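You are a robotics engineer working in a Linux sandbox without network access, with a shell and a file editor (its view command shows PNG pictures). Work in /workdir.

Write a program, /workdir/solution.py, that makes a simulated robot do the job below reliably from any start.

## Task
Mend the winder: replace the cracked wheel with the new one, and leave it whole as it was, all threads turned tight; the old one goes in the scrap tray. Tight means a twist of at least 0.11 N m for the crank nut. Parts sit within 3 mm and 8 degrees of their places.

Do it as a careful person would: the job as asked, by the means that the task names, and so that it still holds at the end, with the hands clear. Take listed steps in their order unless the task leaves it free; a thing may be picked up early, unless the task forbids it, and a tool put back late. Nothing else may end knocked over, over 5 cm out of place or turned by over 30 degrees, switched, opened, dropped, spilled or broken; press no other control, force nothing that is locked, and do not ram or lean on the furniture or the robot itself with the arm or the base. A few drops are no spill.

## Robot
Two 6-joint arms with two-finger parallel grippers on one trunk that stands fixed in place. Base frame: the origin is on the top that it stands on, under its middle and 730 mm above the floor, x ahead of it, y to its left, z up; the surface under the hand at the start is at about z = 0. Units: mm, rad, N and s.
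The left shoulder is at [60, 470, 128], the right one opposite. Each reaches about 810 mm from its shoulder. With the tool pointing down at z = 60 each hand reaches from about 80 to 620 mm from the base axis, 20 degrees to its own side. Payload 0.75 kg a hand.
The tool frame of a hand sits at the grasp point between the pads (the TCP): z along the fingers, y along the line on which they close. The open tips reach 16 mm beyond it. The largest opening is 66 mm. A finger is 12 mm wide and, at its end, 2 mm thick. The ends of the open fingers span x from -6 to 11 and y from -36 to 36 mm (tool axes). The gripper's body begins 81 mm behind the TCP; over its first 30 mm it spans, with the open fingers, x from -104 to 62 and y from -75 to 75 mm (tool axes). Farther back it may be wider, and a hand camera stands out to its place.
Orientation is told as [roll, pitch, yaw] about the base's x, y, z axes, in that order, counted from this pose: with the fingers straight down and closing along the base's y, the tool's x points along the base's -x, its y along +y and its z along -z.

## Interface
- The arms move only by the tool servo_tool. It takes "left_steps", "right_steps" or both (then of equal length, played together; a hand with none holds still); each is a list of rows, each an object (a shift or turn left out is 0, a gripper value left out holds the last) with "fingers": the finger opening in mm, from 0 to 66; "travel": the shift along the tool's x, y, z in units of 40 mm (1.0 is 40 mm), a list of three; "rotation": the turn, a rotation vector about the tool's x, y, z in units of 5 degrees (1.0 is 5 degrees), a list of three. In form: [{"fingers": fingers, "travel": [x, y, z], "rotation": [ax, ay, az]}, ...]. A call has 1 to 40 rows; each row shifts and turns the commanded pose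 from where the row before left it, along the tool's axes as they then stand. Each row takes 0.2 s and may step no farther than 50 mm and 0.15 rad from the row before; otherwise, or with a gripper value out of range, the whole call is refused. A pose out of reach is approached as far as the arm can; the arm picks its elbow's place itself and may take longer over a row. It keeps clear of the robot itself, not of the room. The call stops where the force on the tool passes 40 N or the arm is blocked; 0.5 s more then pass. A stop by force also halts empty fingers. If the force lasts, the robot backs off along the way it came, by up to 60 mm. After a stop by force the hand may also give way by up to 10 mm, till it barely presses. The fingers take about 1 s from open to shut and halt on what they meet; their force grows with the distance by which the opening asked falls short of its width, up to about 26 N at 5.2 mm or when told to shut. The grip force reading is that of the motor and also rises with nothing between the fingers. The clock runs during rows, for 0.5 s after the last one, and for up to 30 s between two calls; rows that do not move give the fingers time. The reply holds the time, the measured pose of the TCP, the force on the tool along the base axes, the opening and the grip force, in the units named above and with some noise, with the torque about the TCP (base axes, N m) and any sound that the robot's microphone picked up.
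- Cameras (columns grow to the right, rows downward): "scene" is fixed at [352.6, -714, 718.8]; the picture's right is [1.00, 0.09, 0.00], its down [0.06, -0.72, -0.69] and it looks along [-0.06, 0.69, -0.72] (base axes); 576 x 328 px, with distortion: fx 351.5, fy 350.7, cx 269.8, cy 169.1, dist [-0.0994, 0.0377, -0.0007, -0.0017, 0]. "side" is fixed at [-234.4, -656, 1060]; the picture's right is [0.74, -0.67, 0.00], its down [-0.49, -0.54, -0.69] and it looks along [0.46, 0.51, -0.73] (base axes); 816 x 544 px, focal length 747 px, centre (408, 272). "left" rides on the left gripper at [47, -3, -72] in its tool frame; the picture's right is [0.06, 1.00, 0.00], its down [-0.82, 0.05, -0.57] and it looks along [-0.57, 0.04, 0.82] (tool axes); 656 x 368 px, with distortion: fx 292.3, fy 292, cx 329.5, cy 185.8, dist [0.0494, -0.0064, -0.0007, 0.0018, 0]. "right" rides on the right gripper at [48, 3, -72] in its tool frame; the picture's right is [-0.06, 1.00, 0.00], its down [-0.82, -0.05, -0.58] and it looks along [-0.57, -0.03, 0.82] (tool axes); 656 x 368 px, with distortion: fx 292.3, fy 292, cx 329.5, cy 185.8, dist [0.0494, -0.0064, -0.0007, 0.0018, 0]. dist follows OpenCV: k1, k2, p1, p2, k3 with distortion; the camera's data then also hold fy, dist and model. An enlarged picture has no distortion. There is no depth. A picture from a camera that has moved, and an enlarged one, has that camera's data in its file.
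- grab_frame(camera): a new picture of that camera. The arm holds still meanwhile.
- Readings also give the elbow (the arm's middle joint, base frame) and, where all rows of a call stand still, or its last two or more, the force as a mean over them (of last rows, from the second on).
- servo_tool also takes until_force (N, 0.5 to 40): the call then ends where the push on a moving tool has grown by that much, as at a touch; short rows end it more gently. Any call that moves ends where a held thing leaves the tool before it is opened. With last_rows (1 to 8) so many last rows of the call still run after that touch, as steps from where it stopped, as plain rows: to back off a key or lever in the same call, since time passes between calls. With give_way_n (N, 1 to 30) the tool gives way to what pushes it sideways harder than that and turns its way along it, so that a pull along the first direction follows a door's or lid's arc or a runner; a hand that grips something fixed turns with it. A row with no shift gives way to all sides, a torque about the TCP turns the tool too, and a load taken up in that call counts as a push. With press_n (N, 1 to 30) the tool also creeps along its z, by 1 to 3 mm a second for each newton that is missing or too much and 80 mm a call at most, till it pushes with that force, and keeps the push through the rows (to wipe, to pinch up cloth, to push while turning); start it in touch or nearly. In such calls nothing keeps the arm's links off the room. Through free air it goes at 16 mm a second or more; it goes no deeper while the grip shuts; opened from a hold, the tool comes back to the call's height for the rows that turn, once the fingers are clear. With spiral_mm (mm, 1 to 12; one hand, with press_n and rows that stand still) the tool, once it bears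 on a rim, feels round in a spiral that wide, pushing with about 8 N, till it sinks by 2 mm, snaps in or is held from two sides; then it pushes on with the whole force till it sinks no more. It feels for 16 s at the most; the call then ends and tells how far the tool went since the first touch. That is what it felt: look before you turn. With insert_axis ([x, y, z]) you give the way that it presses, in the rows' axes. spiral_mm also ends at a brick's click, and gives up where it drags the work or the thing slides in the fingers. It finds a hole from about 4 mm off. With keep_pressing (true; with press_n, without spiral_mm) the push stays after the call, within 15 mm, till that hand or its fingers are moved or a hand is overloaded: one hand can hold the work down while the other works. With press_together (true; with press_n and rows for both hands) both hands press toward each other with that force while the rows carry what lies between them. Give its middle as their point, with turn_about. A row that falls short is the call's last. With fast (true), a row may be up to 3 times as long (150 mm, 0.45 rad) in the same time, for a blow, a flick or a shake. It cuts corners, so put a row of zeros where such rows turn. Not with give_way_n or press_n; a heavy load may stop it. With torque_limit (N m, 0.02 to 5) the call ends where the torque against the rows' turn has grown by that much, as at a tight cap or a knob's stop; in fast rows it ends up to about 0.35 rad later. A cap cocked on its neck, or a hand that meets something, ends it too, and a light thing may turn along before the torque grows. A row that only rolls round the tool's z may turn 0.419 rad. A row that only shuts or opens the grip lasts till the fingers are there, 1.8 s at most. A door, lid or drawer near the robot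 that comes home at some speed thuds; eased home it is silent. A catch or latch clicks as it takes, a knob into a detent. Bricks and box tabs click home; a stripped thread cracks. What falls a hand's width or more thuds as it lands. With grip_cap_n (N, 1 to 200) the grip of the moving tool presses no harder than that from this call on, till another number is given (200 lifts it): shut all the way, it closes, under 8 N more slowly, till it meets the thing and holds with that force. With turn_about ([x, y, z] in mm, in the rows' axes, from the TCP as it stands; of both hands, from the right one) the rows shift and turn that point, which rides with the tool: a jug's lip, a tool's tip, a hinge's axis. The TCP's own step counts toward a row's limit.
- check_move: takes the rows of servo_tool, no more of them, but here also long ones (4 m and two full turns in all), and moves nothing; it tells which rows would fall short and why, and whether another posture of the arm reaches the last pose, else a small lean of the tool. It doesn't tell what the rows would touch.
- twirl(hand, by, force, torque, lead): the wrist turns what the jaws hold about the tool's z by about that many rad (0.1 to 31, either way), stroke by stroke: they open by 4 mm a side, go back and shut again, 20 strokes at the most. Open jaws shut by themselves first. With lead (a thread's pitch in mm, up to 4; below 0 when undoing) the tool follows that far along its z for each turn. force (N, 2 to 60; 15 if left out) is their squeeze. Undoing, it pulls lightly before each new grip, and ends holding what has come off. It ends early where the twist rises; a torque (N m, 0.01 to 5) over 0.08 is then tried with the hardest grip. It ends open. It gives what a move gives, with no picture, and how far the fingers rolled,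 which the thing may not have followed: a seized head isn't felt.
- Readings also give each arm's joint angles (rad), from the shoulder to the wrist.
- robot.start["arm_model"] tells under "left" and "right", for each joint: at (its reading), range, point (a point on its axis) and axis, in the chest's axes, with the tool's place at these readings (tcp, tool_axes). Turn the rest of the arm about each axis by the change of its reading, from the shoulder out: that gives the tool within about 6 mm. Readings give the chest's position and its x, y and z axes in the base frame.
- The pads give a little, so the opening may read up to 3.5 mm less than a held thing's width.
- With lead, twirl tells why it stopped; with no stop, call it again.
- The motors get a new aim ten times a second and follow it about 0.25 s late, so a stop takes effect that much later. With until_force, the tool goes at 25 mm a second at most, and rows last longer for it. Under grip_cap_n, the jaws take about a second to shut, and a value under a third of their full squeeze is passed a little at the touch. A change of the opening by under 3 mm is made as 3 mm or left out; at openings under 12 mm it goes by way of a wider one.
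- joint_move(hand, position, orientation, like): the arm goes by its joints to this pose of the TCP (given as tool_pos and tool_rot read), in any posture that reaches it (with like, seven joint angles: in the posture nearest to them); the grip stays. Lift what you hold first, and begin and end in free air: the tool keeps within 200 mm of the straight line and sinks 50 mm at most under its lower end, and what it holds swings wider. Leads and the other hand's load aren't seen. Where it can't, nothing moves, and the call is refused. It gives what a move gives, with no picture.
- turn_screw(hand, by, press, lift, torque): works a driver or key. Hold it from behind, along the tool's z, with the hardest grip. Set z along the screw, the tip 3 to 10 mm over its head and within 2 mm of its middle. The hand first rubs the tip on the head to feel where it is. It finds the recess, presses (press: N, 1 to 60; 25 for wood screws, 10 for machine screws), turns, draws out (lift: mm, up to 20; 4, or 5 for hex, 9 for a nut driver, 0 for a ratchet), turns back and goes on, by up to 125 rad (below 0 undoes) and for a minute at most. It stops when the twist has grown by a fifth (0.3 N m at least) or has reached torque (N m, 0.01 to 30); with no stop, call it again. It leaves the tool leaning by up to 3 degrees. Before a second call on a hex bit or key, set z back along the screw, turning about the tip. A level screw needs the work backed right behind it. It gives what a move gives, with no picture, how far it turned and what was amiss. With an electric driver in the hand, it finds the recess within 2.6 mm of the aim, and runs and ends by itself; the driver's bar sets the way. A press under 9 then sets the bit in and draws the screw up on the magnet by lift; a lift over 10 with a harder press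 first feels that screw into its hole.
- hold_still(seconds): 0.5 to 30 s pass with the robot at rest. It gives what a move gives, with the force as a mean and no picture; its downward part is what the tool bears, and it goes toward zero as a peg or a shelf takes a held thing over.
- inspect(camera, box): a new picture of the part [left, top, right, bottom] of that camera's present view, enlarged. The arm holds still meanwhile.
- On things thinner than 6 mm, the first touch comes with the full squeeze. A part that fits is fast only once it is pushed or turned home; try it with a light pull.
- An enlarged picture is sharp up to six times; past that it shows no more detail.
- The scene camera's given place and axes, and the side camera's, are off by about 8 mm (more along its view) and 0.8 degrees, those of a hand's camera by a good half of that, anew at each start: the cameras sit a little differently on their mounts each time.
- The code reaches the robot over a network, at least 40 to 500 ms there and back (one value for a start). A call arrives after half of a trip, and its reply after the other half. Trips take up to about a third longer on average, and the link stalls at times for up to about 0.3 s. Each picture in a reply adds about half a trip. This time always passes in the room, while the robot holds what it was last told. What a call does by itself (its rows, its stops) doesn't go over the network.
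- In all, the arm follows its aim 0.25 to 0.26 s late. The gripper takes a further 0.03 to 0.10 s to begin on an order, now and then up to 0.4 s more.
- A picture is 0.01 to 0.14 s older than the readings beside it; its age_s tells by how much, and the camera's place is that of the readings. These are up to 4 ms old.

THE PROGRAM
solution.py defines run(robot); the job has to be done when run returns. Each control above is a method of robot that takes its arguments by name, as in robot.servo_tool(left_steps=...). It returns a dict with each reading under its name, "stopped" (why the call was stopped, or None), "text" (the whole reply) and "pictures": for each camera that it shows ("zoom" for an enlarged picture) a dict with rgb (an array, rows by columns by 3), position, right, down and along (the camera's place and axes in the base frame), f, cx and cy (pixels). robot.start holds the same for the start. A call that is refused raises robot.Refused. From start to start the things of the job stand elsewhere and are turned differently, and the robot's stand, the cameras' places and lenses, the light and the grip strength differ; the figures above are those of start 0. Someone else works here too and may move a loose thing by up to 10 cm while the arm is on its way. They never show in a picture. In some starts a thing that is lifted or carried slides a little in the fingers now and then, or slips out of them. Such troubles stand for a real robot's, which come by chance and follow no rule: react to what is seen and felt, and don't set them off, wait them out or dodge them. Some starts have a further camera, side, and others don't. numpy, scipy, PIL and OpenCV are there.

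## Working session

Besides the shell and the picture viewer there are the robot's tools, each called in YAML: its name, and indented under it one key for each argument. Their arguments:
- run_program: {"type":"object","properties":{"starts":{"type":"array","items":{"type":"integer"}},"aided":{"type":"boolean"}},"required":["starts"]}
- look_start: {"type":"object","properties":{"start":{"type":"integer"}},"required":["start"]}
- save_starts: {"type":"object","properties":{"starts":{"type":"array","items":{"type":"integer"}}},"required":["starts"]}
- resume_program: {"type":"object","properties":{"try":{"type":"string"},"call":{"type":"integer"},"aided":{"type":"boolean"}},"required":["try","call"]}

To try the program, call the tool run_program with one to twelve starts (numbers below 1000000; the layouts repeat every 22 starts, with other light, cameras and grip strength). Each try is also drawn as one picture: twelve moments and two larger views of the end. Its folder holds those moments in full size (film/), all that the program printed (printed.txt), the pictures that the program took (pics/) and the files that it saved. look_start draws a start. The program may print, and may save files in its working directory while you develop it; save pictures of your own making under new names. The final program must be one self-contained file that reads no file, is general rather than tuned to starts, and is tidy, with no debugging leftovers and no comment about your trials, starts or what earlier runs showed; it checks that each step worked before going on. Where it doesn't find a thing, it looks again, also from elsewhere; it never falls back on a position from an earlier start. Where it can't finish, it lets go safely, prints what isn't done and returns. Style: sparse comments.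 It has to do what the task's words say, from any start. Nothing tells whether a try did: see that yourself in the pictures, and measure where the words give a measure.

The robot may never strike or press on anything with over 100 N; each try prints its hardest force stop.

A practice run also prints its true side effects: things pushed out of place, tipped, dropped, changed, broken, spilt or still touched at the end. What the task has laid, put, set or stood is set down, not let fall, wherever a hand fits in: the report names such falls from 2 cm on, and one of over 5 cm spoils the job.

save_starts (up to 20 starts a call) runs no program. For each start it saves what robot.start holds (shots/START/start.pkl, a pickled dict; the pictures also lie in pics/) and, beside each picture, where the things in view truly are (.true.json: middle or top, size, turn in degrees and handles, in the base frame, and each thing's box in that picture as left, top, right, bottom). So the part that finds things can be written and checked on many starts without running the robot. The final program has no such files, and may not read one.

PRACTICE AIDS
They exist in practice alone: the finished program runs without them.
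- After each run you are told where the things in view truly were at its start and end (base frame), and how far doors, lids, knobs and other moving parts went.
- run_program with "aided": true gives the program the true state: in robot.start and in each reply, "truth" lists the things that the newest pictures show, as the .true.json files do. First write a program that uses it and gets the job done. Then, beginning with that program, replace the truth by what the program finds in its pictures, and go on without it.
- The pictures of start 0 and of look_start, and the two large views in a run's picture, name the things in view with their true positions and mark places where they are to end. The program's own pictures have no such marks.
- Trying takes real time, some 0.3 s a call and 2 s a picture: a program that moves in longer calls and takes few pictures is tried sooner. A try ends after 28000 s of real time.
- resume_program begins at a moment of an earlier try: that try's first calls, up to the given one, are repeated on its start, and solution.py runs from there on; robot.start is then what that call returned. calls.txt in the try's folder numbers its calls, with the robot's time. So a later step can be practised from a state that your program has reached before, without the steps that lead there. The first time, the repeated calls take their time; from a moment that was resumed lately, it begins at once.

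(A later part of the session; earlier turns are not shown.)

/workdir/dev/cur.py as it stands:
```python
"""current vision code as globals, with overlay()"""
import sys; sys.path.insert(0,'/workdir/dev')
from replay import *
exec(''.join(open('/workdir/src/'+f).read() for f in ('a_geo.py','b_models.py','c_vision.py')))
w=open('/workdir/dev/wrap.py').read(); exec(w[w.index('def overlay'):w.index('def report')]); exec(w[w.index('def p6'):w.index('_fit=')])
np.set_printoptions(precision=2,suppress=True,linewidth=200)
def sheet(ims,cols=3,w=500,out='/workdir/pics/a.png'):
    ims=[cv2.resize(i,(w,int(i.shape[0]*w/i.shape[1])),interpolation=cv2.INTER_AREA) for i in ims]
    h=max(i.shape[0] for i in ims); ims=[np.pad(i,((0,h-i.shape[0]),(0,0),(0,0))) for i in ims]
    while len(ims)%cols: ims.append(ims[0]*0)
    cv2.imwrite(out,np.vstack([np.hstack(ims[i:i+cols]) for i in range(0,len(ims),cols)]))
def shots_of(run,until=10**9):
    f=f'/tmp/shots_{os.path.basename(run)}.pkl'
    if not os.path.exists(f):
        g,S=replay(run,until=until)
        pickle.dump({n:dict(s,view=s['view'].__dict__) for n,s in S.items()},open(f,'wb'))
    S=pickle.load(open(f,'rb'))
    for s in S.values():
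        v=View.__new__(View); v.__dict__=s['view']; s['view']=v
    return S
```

```bash
cd /workdir && ls dev /tmp/*.pkl && cat dev/all.py dev/wrap.py dev/mkstate.py dev/chaos.py dev/ed.py dev/r1.py; head -c 600 dev/state.py
```

```text
/tmp/shots_032_start111.pkl
/tmp/shots_034_start116.pkl
/tmp/shots_034_start117.pkl
/tmp/shots_035_start120.pkl
/tmp/shots_035_start122.pkl
/tmp/wide_025_start44.pkl
/tmp/wide_026_start49.pkl
/tmp/wide_028_start64.pkl
/tmp/wide_032_start111.pkl
/tmp/wide_032_start112.pkl

dev:
T0.pkl
all.py
ba.py
ba1.pkl
base0.py
chaos.py
chroma.py
cur.py
e1.py
e2.py
ed.py
fing.pkl
m1.py
m2.py
mkstate.py
r1.py
replay.py
state.py
t1.py
t10.py
t11.py
t12.py
t13.py
t14.py
t15.py
t16.py
t17.py
t18.py
t19.py
t2.py
t20.py
t21.py
t22.py
t23.py
t24.py
t25.py
t26.py
t3.py
t30.py
t31.py
t32.py
t4.py
t5.py
t6.py
t7.py
t8.py
t9.py
v0.py
v1.py
wide.py
wrap.py
x1.py
"""the whole current program as globals, with the dev helpers"""
import sys; sys.path.insert(0,'/workdir/dev')
from replay import *
import glob
exec(''.join(open(f).read() for f in sorted(glob.glob('/workdir/src/[a-g]_*.py'))))
w=open('/workdir/dev/wrap.py').read(); exec(w[w.index('def overlay'):w.index('def report')]); exec(w[w.index('def p6'):w.index('_fit=')])
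w=open('/workdir/dev/cur.py').read(); exec(w[w.index('np.set_print'):])
def say(*a): pass
def report(*a): pass
class Still:
    def __init__(s,n=0): s.start=pickle.load(open(f'/workdir/shots/{n}/start.pkl','rb'))


# ---------------------------------------------------------------- development wrapper
import pickle, os, time, traceback, zlib, base64
np.set_printoptions(precision=2, suppress=True, linewidth=200)
class Rec:
    def __init__(s, robot): s.r=robot; s.start=robot.start; s.Refused=robot.Refused; s.log=[]; s.n=0; s.clock=0
    def __getattr__(s, name):
        def call(**k):
            try: r=getattr(s.r,name)(**k)
            except s.Refused as e:
                s.log.append((name,k,{'refused':str(e)})); print('   refused',name,str(e)[:300]); raise
            s.n+=1; s.clock=r.get('clock',s.clock)
            keep=dict(r)
            if 'pictures' in r: keep['pictures']={c:dict(p,rgb=cv2.imencode('.png',p['rgb'])[1].ravel()) for c,p in r['pictures'].items()}
            s.log.append((name,k,keep))
            extra=[l for l in r['text'].split('\n') if not l.startswith(('left_','right_','chest','clock','left joints','right joints','truth','taken')) and 'times; it has' not in l and l.strip()]
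            if extra or r.get('stopped'): print(f'   [{s.n}] {name} >',r.get('stopped'),' | '.join(extra)[:300])
            return r
        return call
REC=None; STATE=None
import builtins
LOG=[]
def print(*a):
    LOG.append(' '.join(map(str,a)))
    if not LOG[-1].startswith(('[','   ')): builtins.print(f'[{REC.n if REC else 0}]',*a)
def say(*a): print(f'[{REC.n} {REC.clock:.0f}s]',*a)
def p6(T):
    if T[2,2]<0: T=T@pose(R=DOWN)
    return f'{T[:3,3].round(1)} yaw {np.degrees(heading(T)):.1f} tip {np.degrees(T[:2,2]).round(1)}'
_fit=fit_edges; FITS=[]
def fit_edges(view,model,expected,cov,others=(),start=None,reach=5):
    f=_fit(view,model,expected,cov,others,start,reach)
    FITS.append((REC.n,view,model,f,others,expected)); del FITS[:-40]
    return f
def overlay(view,model,T,others,sc=1.5):
    im=cv2.resize(view.rgb[...,::-1].astype(np.uint8),None,fx=sc,fy=sc,interpolation=cv2.INTER_CUBIC)
    rows,px,n,c=visible_edges(view,model,T,others)
    if len(rows):
        off,ok=seek_edges(view,px,n,c,3)
        P=lambda x:tuple((((x+.5)*sc-.5)*16).round().astype(int).tolist())
        for u,m,o,k in zip(px,n,off,ok):
            t=m[::-1]*[2,-2]
            cv2.line(im,P(u-t),P(u+t),(0,255,0) if k and abs(o)<1.3+view.focal[0]/1500 else (255,0,255) if k else (255,100,0),2,cv2.LINE_AA,4)
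    return im
def report(tag,f):
    for n,view,model,g,others,exp in FITS[::-1]:
        if g is f:
            d=between(exp,f.pose); sd=np.sqrt(np.diag(f.cov))
            say(f'see {tag}: n {f.count} share {f.share:.2f} d {d[:3].round(1)} {np.degrees(d[3:]).round(1)} sd {sd[:3].round(1)} {np.degrees(sd[3:]).round(1)}')
            os.makedirs('ov',exist_ok=True); cv2.imwrite(f'ov/{n:03d}_{tag.replace(" ","_")}.jpg',overlay(view,model,f.pose,others)); return
def restore(robot):
    S=pickle.loads(zlib.decompress(base64.b64decode(STATE)))
    live=robot.start; robot.start=S['start']; job=Job(robot); robot.start=live
    items={x.name:x for x in job.arms+job.world.things}
    def back(v):
        if isinstance(v,tuple) and len(v)==2 and isinstance(v[0],str) and v[0]=='@': return items.get(v[1])
        if isinstance(v,dict): return {back(k):back(x) for k,x in v.items()}
        if isinstance(v,(list,tuple)): return type(v)(back(x) for x in v)
        return v
    for name,d in S['items'].items():
        if name in items: items[name].__dict__.update(back(d))
    job.__dict__.update(back(S['job']))
    old=S['slots']; names=[n for n in old if n in items]
    io=np.concatenate([np.arange(old[n].start,old[n].stop) for n in names]); inew=np.concatenate([np.arange(job.world.slot[items[n]].start,job.world.slot[items[n]].stop) for n in names])
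    job.world.cov[np.ix_(inew,inew)]=S['cov'][np.ix_(io,io)]
    job.world.last_posture={a:a.q for a in job.arms}
    robot.n=S['n']
    job.winder_bears("white" if job.new_wheel in job.mounted else "yellow" if job.old_wheel in job.mounted and job.old_wheel.pose is None else None)
    return job
_run=run
def run(robot):
    global REC
    REC=Rec(robot); first=dict(REC.start); t0=time.process_time()
    try:
        if STATE: resumed(restore(REC))
        else: _run(REC)
    except Exception: print(traceback.format_exc())
    finally:
        say('cpu',round(time.process_time()-t0))
        open('log.txt','w').write('\n'.join(LOG)+'\n')
        pickle.dump((first,REC.log),open('rec.pkl','wb'))
"""mkstate.py RUN N: state of the job just before call N+1 -> dev/state.py"""
import sys,zlib,base64,gc
sys.path.insert(0,'/workdir/dev')
from replay import *
run,N=sys.argv[1],int(sys.argv[2])
g,_=replay(run,until=N)
job=g['JOB']
items=job.arms+job.world.things
def plain(v):
    if any(v is x for x in items): return ('@',v.name)
    if isinstance(v,dict): return {plain(k):plain(x) for k,x in v.items()}
    if isinstance(v,(list,tuple)): return type(v)(plain(x) for x in v)
    if v is None or isinstance(v,(np.ndarray,np.generic,int,float,str,bool)): return v
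    raise TypeError
def fields(o,skip=()):
    d={}
    for k,v in o.__dict__.items():
        if k in skip: continue
        try: d[k]=plain(v)
        except TypeError: pass
    return d
st=dict(pickle.loads(zlib.decompress(base64.b64decode(g['STATE'])))['start'] if g.get('STATE') else load(run)[0])
st['pictures']={c:dict(p,rgb=np.zeros_like(p['rgb'])) for c,p in st['pictures'].items()}
for x in job.arms: x.reply={k:v for k,v in x.reply.items() if k!='pictures'}
S=dict(start=st,n=N,items={x.name:fields(x,('patterns','yaws')) for x in items},job=fields(job,('arms',)),cov=job.world.cov,slots={x.name:job.world.slot[x] for x in items})
open('/workdir/dev/state.py','w').write('STATE='+repr(base64.b64encode(zlib.compress(pickle.dumps(S))))+'\n')
print('state at',g['REC'].n,list(S['job']))
import random
MAXDROP = {'nut': 4, 'crank': 4, 'cracked wheel': 2, 'new wheel': 2}
DROPS = Counter(); RNG = random.Random()
_servo = Arm.servo
def servo(self, rows):
    across = sum(np.hypot(*r.get('travel', [0, 0])[:2]) for r in rows) * 40
    if self.held and across > 60 and len(rows) > 6 and DROPS[self.held.name] < MAXDROP[self.held.name] and RNG.random() < 0.7:
        RNG.seed(RNG.random() + self.reply['clock'])
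        k = RNG.randrange(1, len(rows) - 3)
        DROPS[self.held.name] += 1
        rows = [dict(r) for r in rows[:k + 3]]
        rows[k]['fingers'] = min(self.held.width + 12, 66)
        self.read(self.robot.servo_tool(**{self.name + '_steps': rows}))
        self.read(self.robot.servo_tool(**{self.name + '_steps': [{}, {}, {'fingers': 0}]}))
        self.lose_command()
        say('DROP', self.held.name, p6(self.tool() @ self.grip))
        r = self.robot.r.grab_frame(camera='scene')
        for t in r.get('truth', []):
            if self.held.name.split()[-1] in t.get('name', ''): say('TRUTH', {k: v for k, v in t.items() if k != 'box'})
        raise Trouble('dropped on purpose')
    _servo(self, rows)
Arm.servo = servo
_Counter = Counter
class Counter(_Counter):
    def __setitem__(s, k, v): _Counter.__setitem__(s, k, v if 'fell' in k else min(v, 3) + 0.13 * (v > 3) + (s.get(k, 0) - 3) * (s.get(k, 0) > 3))
def sub(f,a,b,n=1):
    s=open(f).read(); assert s.count(a)>=1,(f,a); open(f,'w').write(s.replace(a,b) if n==0 else s.replace(a,b,n))
def cut(f,a,b,new):
    s=open(f).read(); i=s.index(a); j=s.index(b,i+1); open(f,'w').write(s[:i]+new+s[j:])
A,B,C,D,E,F,G=['/workdir/src/'+x+'.py' for x in 'a_geo b_models c_vision d_arm e_world f_work g_job'.split()]
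def resumed(job):
    job.retrieve()
    say('crank', p6(job.crank.pose))
STATE=b'eJzs1X10lNW5KPAkJIhiveLyWGytUm0tp61IACn4wTsFy6A5oKCnWhXDJJlkEkMmZCZ8KRY/EKGDRX2pSj16VG4VSz21nvagtQwevWqrePGjVaxXrHp7Ea1AbbVa0PPOTBLCh3jWumt13XPX7/dH3o+9n72f/bx7Z+ZXLvttv7KieeHgXFUmm+jIhoXb/TLZdHt7siGclKvMJmdnw3PvrSgrq29N11904qChQ4Ye0JpszNZm0+nW2vZ05sRB5w8fNmLI6K8Oqh4+esjIrw4a9rXRQ06Y2qtTRzobdYoCq6PWwmXYVwcdF12HdvdqTHfUJ6Mu0cvqYtPoQr+RPWN0zOjsah46vDhC1wDV3fHNbU3JjtqmRPuJg0aO7E6wqSORae8eOxq59LYl3dyWHZRoa2pNZopZjRp9QmHMYV8bVhw6WkY0ywk996NOKN6PGjWqa7Jka116VhRZPeKEQp7DRw4rdBwxNMp66gEdzU2p3UozvNDruOoRxbUNGzVsyIhdupWKU1zNqFJ1RhQvheKUuvWqTimV4uKrd47SVZ5iwsWBSpdhPQPsXp7S6z3qU3r9nyrQsNKXLHyIqEQj
```

```bash
cd /workdir && ls runs | tail -30; ls runs/034_start116 runs/034_start116/pics | head -40; cat dev/t32.py dev/t31.py
```

```text
024_start0
025_start44
026_start49
028_start64
028_start67
029_start67
030_start44
031_start44
032_start105
032_start111
032_start112
032_start114
033_start111
034_start116
034_start117
034_start118
034_start119
035_start120
035_start121
035_start122
035_start123
035_start124
035_start125
035_start126
035_start127
035_start128
035_start129
035_start130
035_start131
036_start0
runs/034_start116:
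calls.txt
film
film.png
ov
pics
printed.txt
rec.pkl
solution.py

runs/034_start116/pics:
000_left.json
000_left.png
000_right.json
000_right.png
000_scene.json
000_scene.png
000_side.json
000_side.png
004_zoom.json
004_zoom.png
008_zoom.json
008_zoom.png
010_left.json
010_left.png
013_left.json
013_left.png
017_left.json
017_left.png
023_zoom.json
023_zoom.png
030_zoom.json
030_zoom.png
036_zoom.json
036_zoom.png
043_zoom.json
043_zoom.png
049_zoom.json
049_zoom.png
055_zoom.json
"""t32.py RUN: cache of pictures (wide and zoom) with camera poses and the world's poses"""
exec(open('/workdir/dev/all.py').read())
S=shots_of(sys.argv[1],int(sys.argv[2]))
print(sys.argv[1],[ (n,'z' if not s['view'].dist.any() else 'w') for n,s in S.items()][:0],len(S))
import pickle,sys,numpy as np,re
r=sys.argv[1]
first,log=pickle.load(open(r+'/rec.pkl','rb'))
txt=open(r+'/printed.txt').read().split('\n')
import os
if os.path.exists(r+'/log.txt'): txt=open(r+'/log.txt').read().split('\n')
ok=[l for l in log if 'refused' not in l[2]]
for i,(name,k,rep) in enumerate(ok):
    if rep.get('stopped') and 'left the tool' in rep['stopped']:
        a='left' if 'left_steps' in k else 'right'
        prev=[x[2] for x in ok[:i] if a+'_tool_pos' in x[2]][-1]
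        print(r[-3:],i+1,a,'from',prev[a+'_tool_pos'],'to',rep[a+'_tool_pos'],'gap',prev[a+'_finger_gap'],rep[a+'_finger_gap'],rep['stopped'][:18],'of',len(k[a+'_steps']),'dt',round(rep['clock']-prev['clock'],1),'thud' if 'thud' in rep['text'] else '')
        j=[n for n,l in enumerate(txt) if l.startswith(f'   [{i+1}] ')][0]
        print('     ',txt[j+1][-60:])
        for l in txt[j:]:
            m=re.search(r'\]     (nut|crank|cracked wheel|new wheel) (.*)\| tool',l)
            if m: print('      ->',m.group(1),m.group(2)); break
```

```bash
cd /workdir && cat dev/replay.py; sed -n '/np.set_print/,$p' dev/cur.py; ls -la /tmp/*.pkl; df -h /tmp /workdir | cat; grep -n "TRUTH\|DROP" runs/034_start11[6-9]/printed.txt | cut -c1-260
```

```text
"""Offline replay: exec a run's own solution.py against its recorded replies; keeps (n, view, camera pose in winder frame)."""
import pickle, cv2, numpy as np, os, sys, io, contextlib
class Stop(BaseException): pass
def load(run):
    st,log=pickle.load(open(f'{run}/rec.pkl','rb'))
    for name,k,r in log:
        for p in r.get('pictures',{}).values():
            if p['rgb'].ndim<3: p['rgb']=cv2.imdecode(p['rgb'],1)
    return st,log
def replay(run,src=None,quiet=True,until=10**9):
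    st,log=load(run)
    class Fake:
        start=st; Refused=type('Refused',(Exception,),{}); i=0
        def __getattr__(s,name):
            def call(**k):
                if s.i>=len(log) or g['REC'].n>=until:
                    for a,c in g.get('CMD',[]): a.command=c
                    raise Stop('end')
                g['CMD']=[(a,a.command) for a in getattr(g.get('JOB'),'arms',[])]
                n,kk,r=log[s.i]; s.i+=1
                if n!=name: raise Stop(f'call {s.i}: {name} vs {n}')
                if 'refused' in r: raise s.Refused(r['refused'])
                return r
            return call
    g={'__name__':'sol'}
    cwd=os.getcwd(); code=open(src or f'{run}/solution.py').read()
    os.makedirs('/tmp/rp',exist_ok=True); os.chdir('/tmp/rp')
    exec(code,g)
    shots={}
    oc=g['World'].observe
    def obs(self,arm,view,thing,*a,**k):
        ok=oc(self,arm,view,thing,*a,**k)
        shots[g['REC'].n]=dict(view=view,cam=arm.camera(),tool=arm.tool(),gap=arm.gap,poses={t.name:t.pose for t in self.things})
        return ok
    g['World'].observe=obs
    op=g['Arm'].picture
    def pic(arm,*a,**k):
        v=op(arm,*a,**k); W=g.get('WORLD')
        shots[g['REC'].n]=dict(view=v,cam=arm.camera(),tool=arm.tool(),gap=arm.gap,poses={t.name:t.pose for t in W.things} if W else {})
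        return v
    g['Arm'].picture=pic
    oi=g['World'].__init__
    def init(self,*a): oi(self,*a); g['WORLD']=self
    g['World'].__init__=init
    g['pickle']=type('P',(),dict(dump=staticmethod(lambda *a:None),dumps=staticmethod(pickle.dumps),loads=staticmethod(pickle.loads),load=staticmethod(pickle.load)))
    oj=g['Job'].__init__
    def jinit(self,*a): g['JOB']=self; oj(self,*a)
    g['Job'].__init__=jinit
    try:
        with contextlib.redirect_stdout(io.StringIO()) if quiet else contextlib.nullcontext(): g['run'](Fake())
    except Stop as e:
        if str(e)!='end': print('replay:',e)
    os.chdir(cwd)
    return g,shots
def rect(g,shot,at,half,step=0.06,grid=5):
    v=shot['view']; line=np.arange(-half,half,step)
    P=np.stack([*np.meshgrid(line,-line),np.zeros((len(line),)*2)],-1)
    px=v.project(g['apply'](g['inv'](shot['cam'])@at,P))
    im=g['sample'](v.rgb,px)[...,::-1].astype(np.uint8).copy()
    for k in np.arange(-(half//grid)*grid,half,grid):
        c=int(round((k+half)/step))
        for j in range(0,len(line),12):
            im[j:j+2,c:c+1]=(255,0,0) if k else (0,0,255); im[c:c+1,j:j+2]=(255,0,0) if k else (0,0,255)
    return im
np.set_printoptions(precision=2,suppress=True,linewidth=200)
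def sheet(ims,cols=3,w=500,out='/workdir/pics/a.png'):
    ims=[cv2.resize(i,(w,int(i.shape[0]*w/i.shape[1])),interpolation=cv2.INTER_AREA) for i in ims]
    h=max(i.shape[0] for i in ims); ims=[np.pad(i,((0,h-i.shape[0]),(0,0),(0,0))) for i in ims]
    while len(ims)%cols: ims.append(ims[0]*0)
    cv2.imwrite(out,np.vstack([np.hstack(ims[i:i+cols]) for i in range(0,len(ims),cols)]))
def shots_of(run,until=10**9):
    f=f'/tmp/shots_{os.path.basename(run)}.pkl'
    if not os.path.exists(f):
        g,S=replay(run,until=until)
        pickle.dump({n:dict(s,view=s['view'].__dict__) for n,s in S.items()},open(f,'wb'))
    S=pickle.load(open(f,'rb'))
    for s in S.values():
        v=View.__new__(View); v.__dict__=s['view']; s['view']=v
    return S
-rw-r--r-- 1 agent agent 170680104 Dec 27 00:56 /tmp/shots_032_start111.pkl
-rw-r--r-- 1 agent agent  88814410 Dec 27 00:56 /tmp/shots_034_start116.pkl
-rw-r--r-- 1 agent agent  88814410 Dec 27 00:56 /tmp/shots_034_start117.pkl
-rw-r--r-- 1 agent agent 327821556 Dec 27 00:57 /tmp/shots_035_start120.pkl
-rw-r--r-- 1 agent agent 620115703 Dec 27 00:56 /tmp/shots_035_start122.pkl
-rw-r--r-- 1 agent agent  54090802 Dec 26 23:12 /tmp/wide_025_start44.pkl
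-rw-r--r-- 1 agent agent  94653496 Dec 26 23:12 /tmp/wide_026_start49.pkl
-rw-r--r-- 1 agent agent  33807154 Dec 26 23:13 /tmp/wide_028_start64.pkl
-rw-r--r-- 1 agent agent 128456702 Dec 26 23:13 /tmp/wide_032_start111.pkl
-rw-r--r-- 1 agent agent  47329852 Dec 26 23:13 /tmp/wide_032_start112.pkl
Filesystem      Size  Used Avail Use% Mounted on
/dev/vda        252G  5.6G   76G   7% /
/dev/vda        252G  5.6G   76G   7% /
runs/034_start116/printed.txt:52:[59 117s] DROP nut [182.6 149.4 108.2] yaw 63.2 tip [-0.2  0.1]
runs/034_start116/printed.txt:53:[59 117s] TRUTH {'name': 'crank nut', 'centre': [221.0, 118.0, 15.0], 'size': [26.0, 26.0, 14.0], 'yaw': 16.0, 'tilt': 0, 'foot_top_z': [8.0, 22.0]}
runs/034_start116/printed.txt:78:[91 172s] DROP crank [198.8 153.8  97.5] yaw -21.1 tip [-0.1  0.1]
runs/034_start116/printed.txt:79:[91 172s] TRUTH {'name': 'crank', 'centre': [180.0, 147.0, 13.0], 'size': [77.0, 32.0, 52.0], 'yaw': 95.0, 'tilt': 101, 'foot_top_z': [-8.0, 33.0]}
runs/034_start116/printed.txt:80:[91 172s] TRUTH {'name': 'crank nut', 'centre': [183.0, 147.0, 7.0], 'size': [26.0, 26.0, 14.0], 'yaw': 12.0, 'tilt': 0, 'foot_top_z': [0.0, 14.0]}
runs/034_start117/printed.txt:52:[61 116s] DROP nut [199.3 124.2 126.3] yaw 65.9 tip [0.  0.2]
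runs/034_start117/printed.txt:53:[61 116s] TRUTH {'name': 'crank nut', 'centre': [259.0, 85.0, 33.0], 'size': [26.0, 26.0, 14.0], 'yaw': 8.0, 'tilt': 0, 'foot_top_z': [26.0, 40.0]}
runs/034_start117/printed.txt:64:[79 148s] DROP nut [211.1 173.9  71.8] yaw 19.4 tip [ 0.5 -0.3]
runs/034_start117/printed.txt:65:[79 148s] TRUTH {'name': 'crank nut', 'centre': [220.0, 116.0, 15.0], 'size': [26.0, 26.0, 14.0], 'yaw': 152.0, 'tilt': 180, 'foot_top_z': [8.0, 22.0]}
runs/034_start117/printed.txt:76:[94 171s] DROP nut [185.1 170.1  53.1] yaw -0.0 tip [0.1 0.1]
runs/034_start117/printed.txt:77:[94 171s] TRUTH {'name': 'crank nut', 'centre': [218.0, 121.0, 15.0], 'size': [26.0, 26.0, 14.0], 'yaw': 153.0, 'tilt': 180, 'foot_top_z': [8.0, 22.0]}
runs/034_start117/printed.txt:88:[111 194s] DROP nut [171.5 149.1  51.5] yaw -0.4 tip [-0.3  0.2]
runs/034_start117/printed.txt:89:[111 194s] TRUTH {'name': 'crank nut', 'centre': [198.0, 146.0, 7.0], 'size': [26.0, 26.0, 14.0], 'yaw': 120.0, 'tilt': 0, 'foot_top_z': [0.0, 14.0]}
runs/034_start117/printed.txt:105:[133 225s] DROP crank [264.   78.3  95.3] yaw -10.6 tip [0.2 0.1]
runs/034_start117/printed.txt:106:[133 225s] TRUTH {'name': 'crank', 'centre': [316.0, 170.0, 46.0], 'size': [77.0, 32.0, 52.0], 'yaw': -86.0, 'tilt': 93, 'foot_top_z': [6.0, 85.0]}
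runs/034_start117/printed.txt:107:[133 225s] TRUTH {'name': 'crank nut', 'centre': [198.0, 146.0, 7.0], 'size': [26.0, 26.0, 14.0], 'yaw': 120.0, 'tilt': 0, 'foot_top_z': [0.0, 14.0]}
runs/034_start118/printed.txt:52:[62 129s] DROP nut [181.5 150.1  53.1] yaw 63.3 tip [ 0.1 -0.1]
runs/034_start118/printed.txt:53:[62 129s] TRUTH {'name': 'crank nut', 'centre': [138.0, 213.0, 7.0], 'size': [26.0, 26.0, 14.0], 'yaw': 10.0, 'tilt': 0, 'foot_top_z': [0.0, 14.0]}
runs/034_start118/printed.txt:70:[85 172s] DROP crank [170.6 289.6  74.9] yaw -16.6 tip [-0.1  0.3]
runs/034_start118/printed.txt:71:[85 172s] TRUTH {'name': 'crank', 'centre': [182.0, 264.0, 26.0], 'size': [77.0, 32.0, 52.0], 'yaw': 76.0, 'tilt': 0, 'foot_top_z': [0.0, 52.0]}
runs/034_start118/printed.txt:72:[85 172s] TRUTH {'name': 'crank nut', 'centre': [138.0, 213.0, 7.0], 'size': [26.0, 26.0, 14.0], 'yaw': 10.0, 'tilt': 0, 'foot_top_z': [0.0, 14.0]}
runs/034_start118/printed.txt:101:[123 252s] DROP cracked wheel [196.7 -21.8 145.9] yaw 165.5 tip [-0.1  0.3]
runs/034_start118/printed.txt:102:[123 252s] TRUTH {'name': 'new wheel', 'centre': [328.0, 229.0, 27.0], 'size': [110.0, 110.0, 38.0], 'yaw': -108.0, 'tilt': 0, 'foot_top_z': [8.0, 46.0]}
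runs/034_start118/printed.txt:103:[123 252s] TRUTH {'name': 'cracked wheel', 'centre': [198.0, -8.0, 26.0], 'size': [110.0, 110.0, 38.0], 'yaw': 92.0, 'tilt': 7, 'foot_top_z': [0.0, 52.0]}
runs/034_start118/printed.txt:129:[156 311s] DROP cracked wheel [ 180.9 -190.    90.6] yaw 0.2 tip [-0.2 -0. ]
runs/034_start118/printed.txt:130:[156 311s] TRUTH {'name': 'new wheel', 'centre': [328.0, 229.0, 27.0], 'size': [110.0, 110.0, 38.0], 'yaw': -108.0, 'tilt': 0, 'foot_top_z': [8.0, 46.0]}
runs/034_start118/printed.txt:131:[156 311s] TRUTH {'name': 'cracked wheel', 'centre': [154.0, -165.0, 19.0], 'size': [110.0, 110.0, 38.0], 'yaw': 92.0, 'tilt': 0, 'foot_top_z': [0.0, 38.0]}
runs/034_start118/printed.txt:168:[200 389s] DROP new wheel [311.4  36.7  90.2] yaw 0.2 tip [-0.3 -0. ]
runs/034_start118/printed.txt:169:[200 389s] TRUTH {'name': 'new wheel', 'centre': [213.0, 43.0, 34.0], 'size': [110.0, 110.0, 38.0], 'yaw': 0.0, 'tilt': 16, 'foot_top_z': [0.0, 67.0]}
runs/034_start118/printed.txt:170:[200 389s] TRUTH {'name': 'cracked wheel', 'centre': [323.0, -259.0, 31.0], 'size': [110.0, 110.0, 38.0], 'yaw': 93.0, 'tilt': 0, 'foot_top_z': [12.0, 50.0]}
runs/034_start118/printed.txt:181:[216 420s] DROP new wheel [236.  126.7  89.7] yaw -0.5 tip [-8.1  0.3]
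runs/034_start118/printed.txt:182:[216 420s] TRUTH {'name': 'new wheel', 'centre': [215.0, 62.0, 34.0], 'size': [110.0, 110.0, 38.0], 'yaw': -1.0, 'tilt': 17, 'foot_top_z': [-1.0, 68.0]}
runs/034_start118/printed.txt:183:[216 420s] TRUTH {'name': 'cracked wheel', 'centre': [323.0, -259.0, 31.0], 'size': [110.0, 110.0, 38.0], 'yaw': 93.0, 'tilt': 0, 'foot_top_z': [12.0, 50.0]}
runs/034_start118/printed.txt:233:[281 521s] DROP crank [181.2 270.9  71.9] yaw -15.1 tip [0.1 0.6]
runs/034_start118/printed.txt:234:[281 521s] TRUTH {'name': 'crank', 'centre': [166.0, 307.0, 26.0], 'size': [77.0, 32.0, 52.0], 'yaw': 71.0, 'tilt': 0, 'foot_top_z': [0.0, 52.0]}
runs/034_start118/printed.txt:235:[281 521s] TRUTH {'name': 'crank nut', 'centre': [138.0, 213.0, 7.0], 'size': [26.0, 26.0, 14.0], 'yaw': 10.0, 'tilt': 0, 'foot_top_z': [0.0, 14.0]}
runs/034_start118/printed.txt:277:[336 620s] DROP nut [216.1 130.5 116.2] yaw -0.3 tip [ 0.4 -0.2]
runs/034_start118/printed.txt:278:[336 620s] TRUTH {'name': 'crank nut', 'centre': [158.0, 182.0, 7.0], 'size': [26.0, 26.0, 14.0], 'yaw': 16.0, 'tilt': 0, 'foot_top_z': [0.0, 14.0]}
runs/034_start118/printed.txt:290:[352 642s] DROP nut [164.6 177.7  98.3] yaw -0.1 tip [0.1 0.5]
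runs/034_start118/printed.txt:291:[352 642s] TRUTH {'name': 'crank nut', 'centre': [166.0, 181.0, 7.0], 'size': [26.0, 26.0, 14.0], 'yaw': 24.0, 'tilt': 0, 'foot_top_z': [0.0, 14.0]}
runs/034_start118/printed.txt:304:[367 665s] DROP nut [232.9 112.4 117. ] yaw -0.3 tip [ 0.3 -0.3]
runs/034_start118/printed.txt:305:[367 665s] TRUTH {'name': 'crank nut', 'centre': [170.0, 171.0, 7.0], 'size': [26.0, 26.0, 14.0], 'yaw': 22.0, 'tilt': 0, 'foot_top_z': [0.0, 14.0]}
runs/034_start119/printed.txt:52:[63 143s] DROP nut [229.5 149.3 104.6] yaw 69.7 tip [-0.1  0. ]
runs/034_start119/printed.txt:53:[63 143s] TRUTH {'name': 'crank nut', 'centre': [279.0, 128.0, 15.0], 'size': [26.0, 26.0, 14.0], 'yaw': 23.0, 'tilt': 0, 'foot_top_z': [8.0, 22.0]}
runs/034_start119/printed.txt:64:[78 176s] DROP nut [230.4 149.9  71.6] yaw 0.4 tip [-0.1  0.5]
runs/034_start119/printed.txt:65:[78 176s] TRUTH {'name': 'crank nut', 'centre': [278.0, 128.0, 15.0], 'size': [26.0, 26.0, 14.0], 'yaw': 19.0, 'tilt': 0, 'foot_top_z': [8.0, 22.0]}
runs/034_start119/printed.txt:90:[111 243s] DROP crank [275.7 174.1  97. ] yaw -9.7 tip [-0.1  0.3]
runs/034_start119/printed.txt:91:[111 243s] TRUTH {'name': 'crank', 'centre': [332.0, 175.0, 53.0], 'size': [77.0, 32.0, 52.0], 'yaw': 90.0, 'tilt': 44, 'foot_top_z': [7.0, 98.0]}
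runs/034_start119/printed.txt:92:[111 243s] TRUTH {'name': 'crank nut', 'centre': [230.0, 151.0, 7.0], 'size': [26.0, 26.0, 14.0], 'yaw': 18.0, 'tilt': 0, 'foot_top_z': [0.0, 14.0]}
runs/034_start119/printed.txt:140:[176 385s] DROP cracked wheel [ 322.3 -177.5   72.8] yaw 0.3 tip [0.  0.5]
runs/034_start119/printed.txt:141:[176 385s] TRUTH {'name': 'new wheel', 'centre': [383.0, 305.0, 27.0], 'size': [110.0, 110.0, 38.0], 'yaw': -94.0, 'tilt': 0, 'foot_top_z': [8.0, 46.0]}
runs/034_start119/printed.txt:142:[176 385s] TRUTH {'name': 'cracked wheel', 'centre': [244.0, -156.0, 39.0], 'size': [110.0, 110.0, 38.0], 'yaw': -119.0, 'tilt': 23, 'foot_top_z': [-8.0, 85.0]}
runs/034_start119/printed.txt:167:[212 455s] DROP cracked wheel [ 228.2 -159.3   72. ] yaw -0.3 tip [-0.3 -0.2]
runs/034_start119/printed.txt:168:[212 455s] TRUTH {'name': 'new wheel', 'centre': [383.0, 305.0, 27.0], 'size': [110.0, 110.0, 38.0], 'yaw': -94.0, 'tilt': 0, 'foot_top_z': [8.0, 46.0]}
runs/034_start119/printed.txt:169:[212 455s] TRUTH {'name': 'cracked wheel', 'centre': [193.0, -149.0, 19.0], 'size': [110.0, 110.0, 38.0], 'yaw': -122.0, 'tilt': 0, 'foot_top_z': [0.0, 38.0]}
runs/034_start119/printed.txt:204:[255 542s] DROP new wheel [299.8 139.5  87.6] yaw -1.1 tip [0.2 0.1]
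runs/034_start119/printed.txt:205:[255 542s] TRUTH {'name': 'new wheel', 'centre': [331.0, 207.0, 37.0], 'size': [110.0, 110.0, 38.0], 'yaw': -91.0, 'tilt': 11, 'foot_top_z': [8.0, 67.0]}
runs/034_start119/printed.txt:206:[255 542s] TRUTH {'name': 'cracked wheel', 'centre': [378.0, -209.0, 31.0], 'size': [110.0, 110.0, 38.0], 'yaw': -122.0, 'tilt': 0, 'foot_top_z': [12.0, 50.0]}
runs/034_start119/printed.txt:217:[270 574s] DROP new wheel [250.6 234.7  81.9] yaw 0.3 tip [0. 7.]
runs/034_start119/printed.txt:218:[270 574s] TRUTH {'name': 'new wheel', 'centre': [320.0, 216.0, 36.0], 'size': [110.0, 110.0, 38.0], 'yaw': -90.0, 'tilt': 10, 'foot_top_z': [8.0, 65.0]}
runs/034_start119/printed.txt:219:[270 574s] TRUTH {'name': 'cracked wheel', 'centre': [378.0, -209.0, 31.0], 'size': [110.0, 110.0, 38.0], 'yaw': -122.0, 'tilt': 0, 'foot_top_z': [12.0, 50.0]}
runs/034_start119/printed.txt:270:[329 682s] DROP crank [319.8 152.8  86.1] yaw -5.5 tip [ 0.2 -0.5]
runs/034_start119/printed.txt:271:[329 682s] TRUTH {'name': 'crank', 'centre': [268.0, 214.0, 34.0], 'size': [77.0, 32.0, 52.0], 'yaw': 80.0, 'tilt': 0, 'foot_top_z': [8.0, 60.0]}
runs/034_start119/printed.txt:272:[329 682s] TRUTH {'name': 'crank nut', 'centre': [230.0, 151.0, 7.0], 'size': [26.0, 26.0, 14.0], 'yaw': 18.0, 'tilt': 0, 'foot_top_z': [0.0, 14.0]}
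runs/034_start119/printed.txt:296:[363 752s] DROP crank [269.9 188.5  78. ] yaw -10.9 tip [-0.2 -0.3]
runs/034_start119/printed.txt:297:[363 752s] TRUTH {'name': 'crank', 'centre': [218.0, 224.0, 26.0], 'size': [77.0, 32.0, 52.0], 'yaw': 76.0, 'tilt': 0, 'foot_top_z': [0.0, 52.0]}
runs/034_start119/printed.txt:298:[363 752s] TRUTH {'name': 'crank nut', 'centre': [230.0, 151.0, 7.0], 'size': [26.0, 26.0, 14.0], 'yaw': 18.0, 'tilt': 0, 'foot_top_z': [0.0, 14.0]}
runs/034_start119/printed.txt:322:[396 820s] DROP crank [236.4 215.7  73.4] yaw -13.4 tip [-0.2  0.1]
runs/034_start119/printed.txt:323:[396 820s] TRUTH {'name': 'crank', 'centre': [218.0, 237.0, 26.0], 'size': [77.0, 32.0, 52.0], 'yaw': 76.0, 'tilt': 0, 'foot_top_z': [0.0, 52.0]}
runs/034_start119/printed.txt:324:[396 820s] TRUTH {'name': 'crank nut', 'centre': [230.0, 151.0, 7.0], 'size': [26.0, 26.0, 14.0], 'yaw': 18.0, 'tilt': 0, 'foot_top_z': [0.0, 14.0]}
runs/034_start119/printed.txt:369:[462 944s] DROP nut [318.4 104.4 102. ] yaw -10.6 tip [ 0.2 -0.3]
runs/034_start119/printed.txt:370:[462 944s] TRUTH {'name': 'crank nut', 'centre': [113.0, 99.0, 7.0], 'size': [26.0, 26.0, 14.0], 'yaw': 112.0, 'tilt': 0, 'foot_top_z': [0.0, 14.0]}
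```

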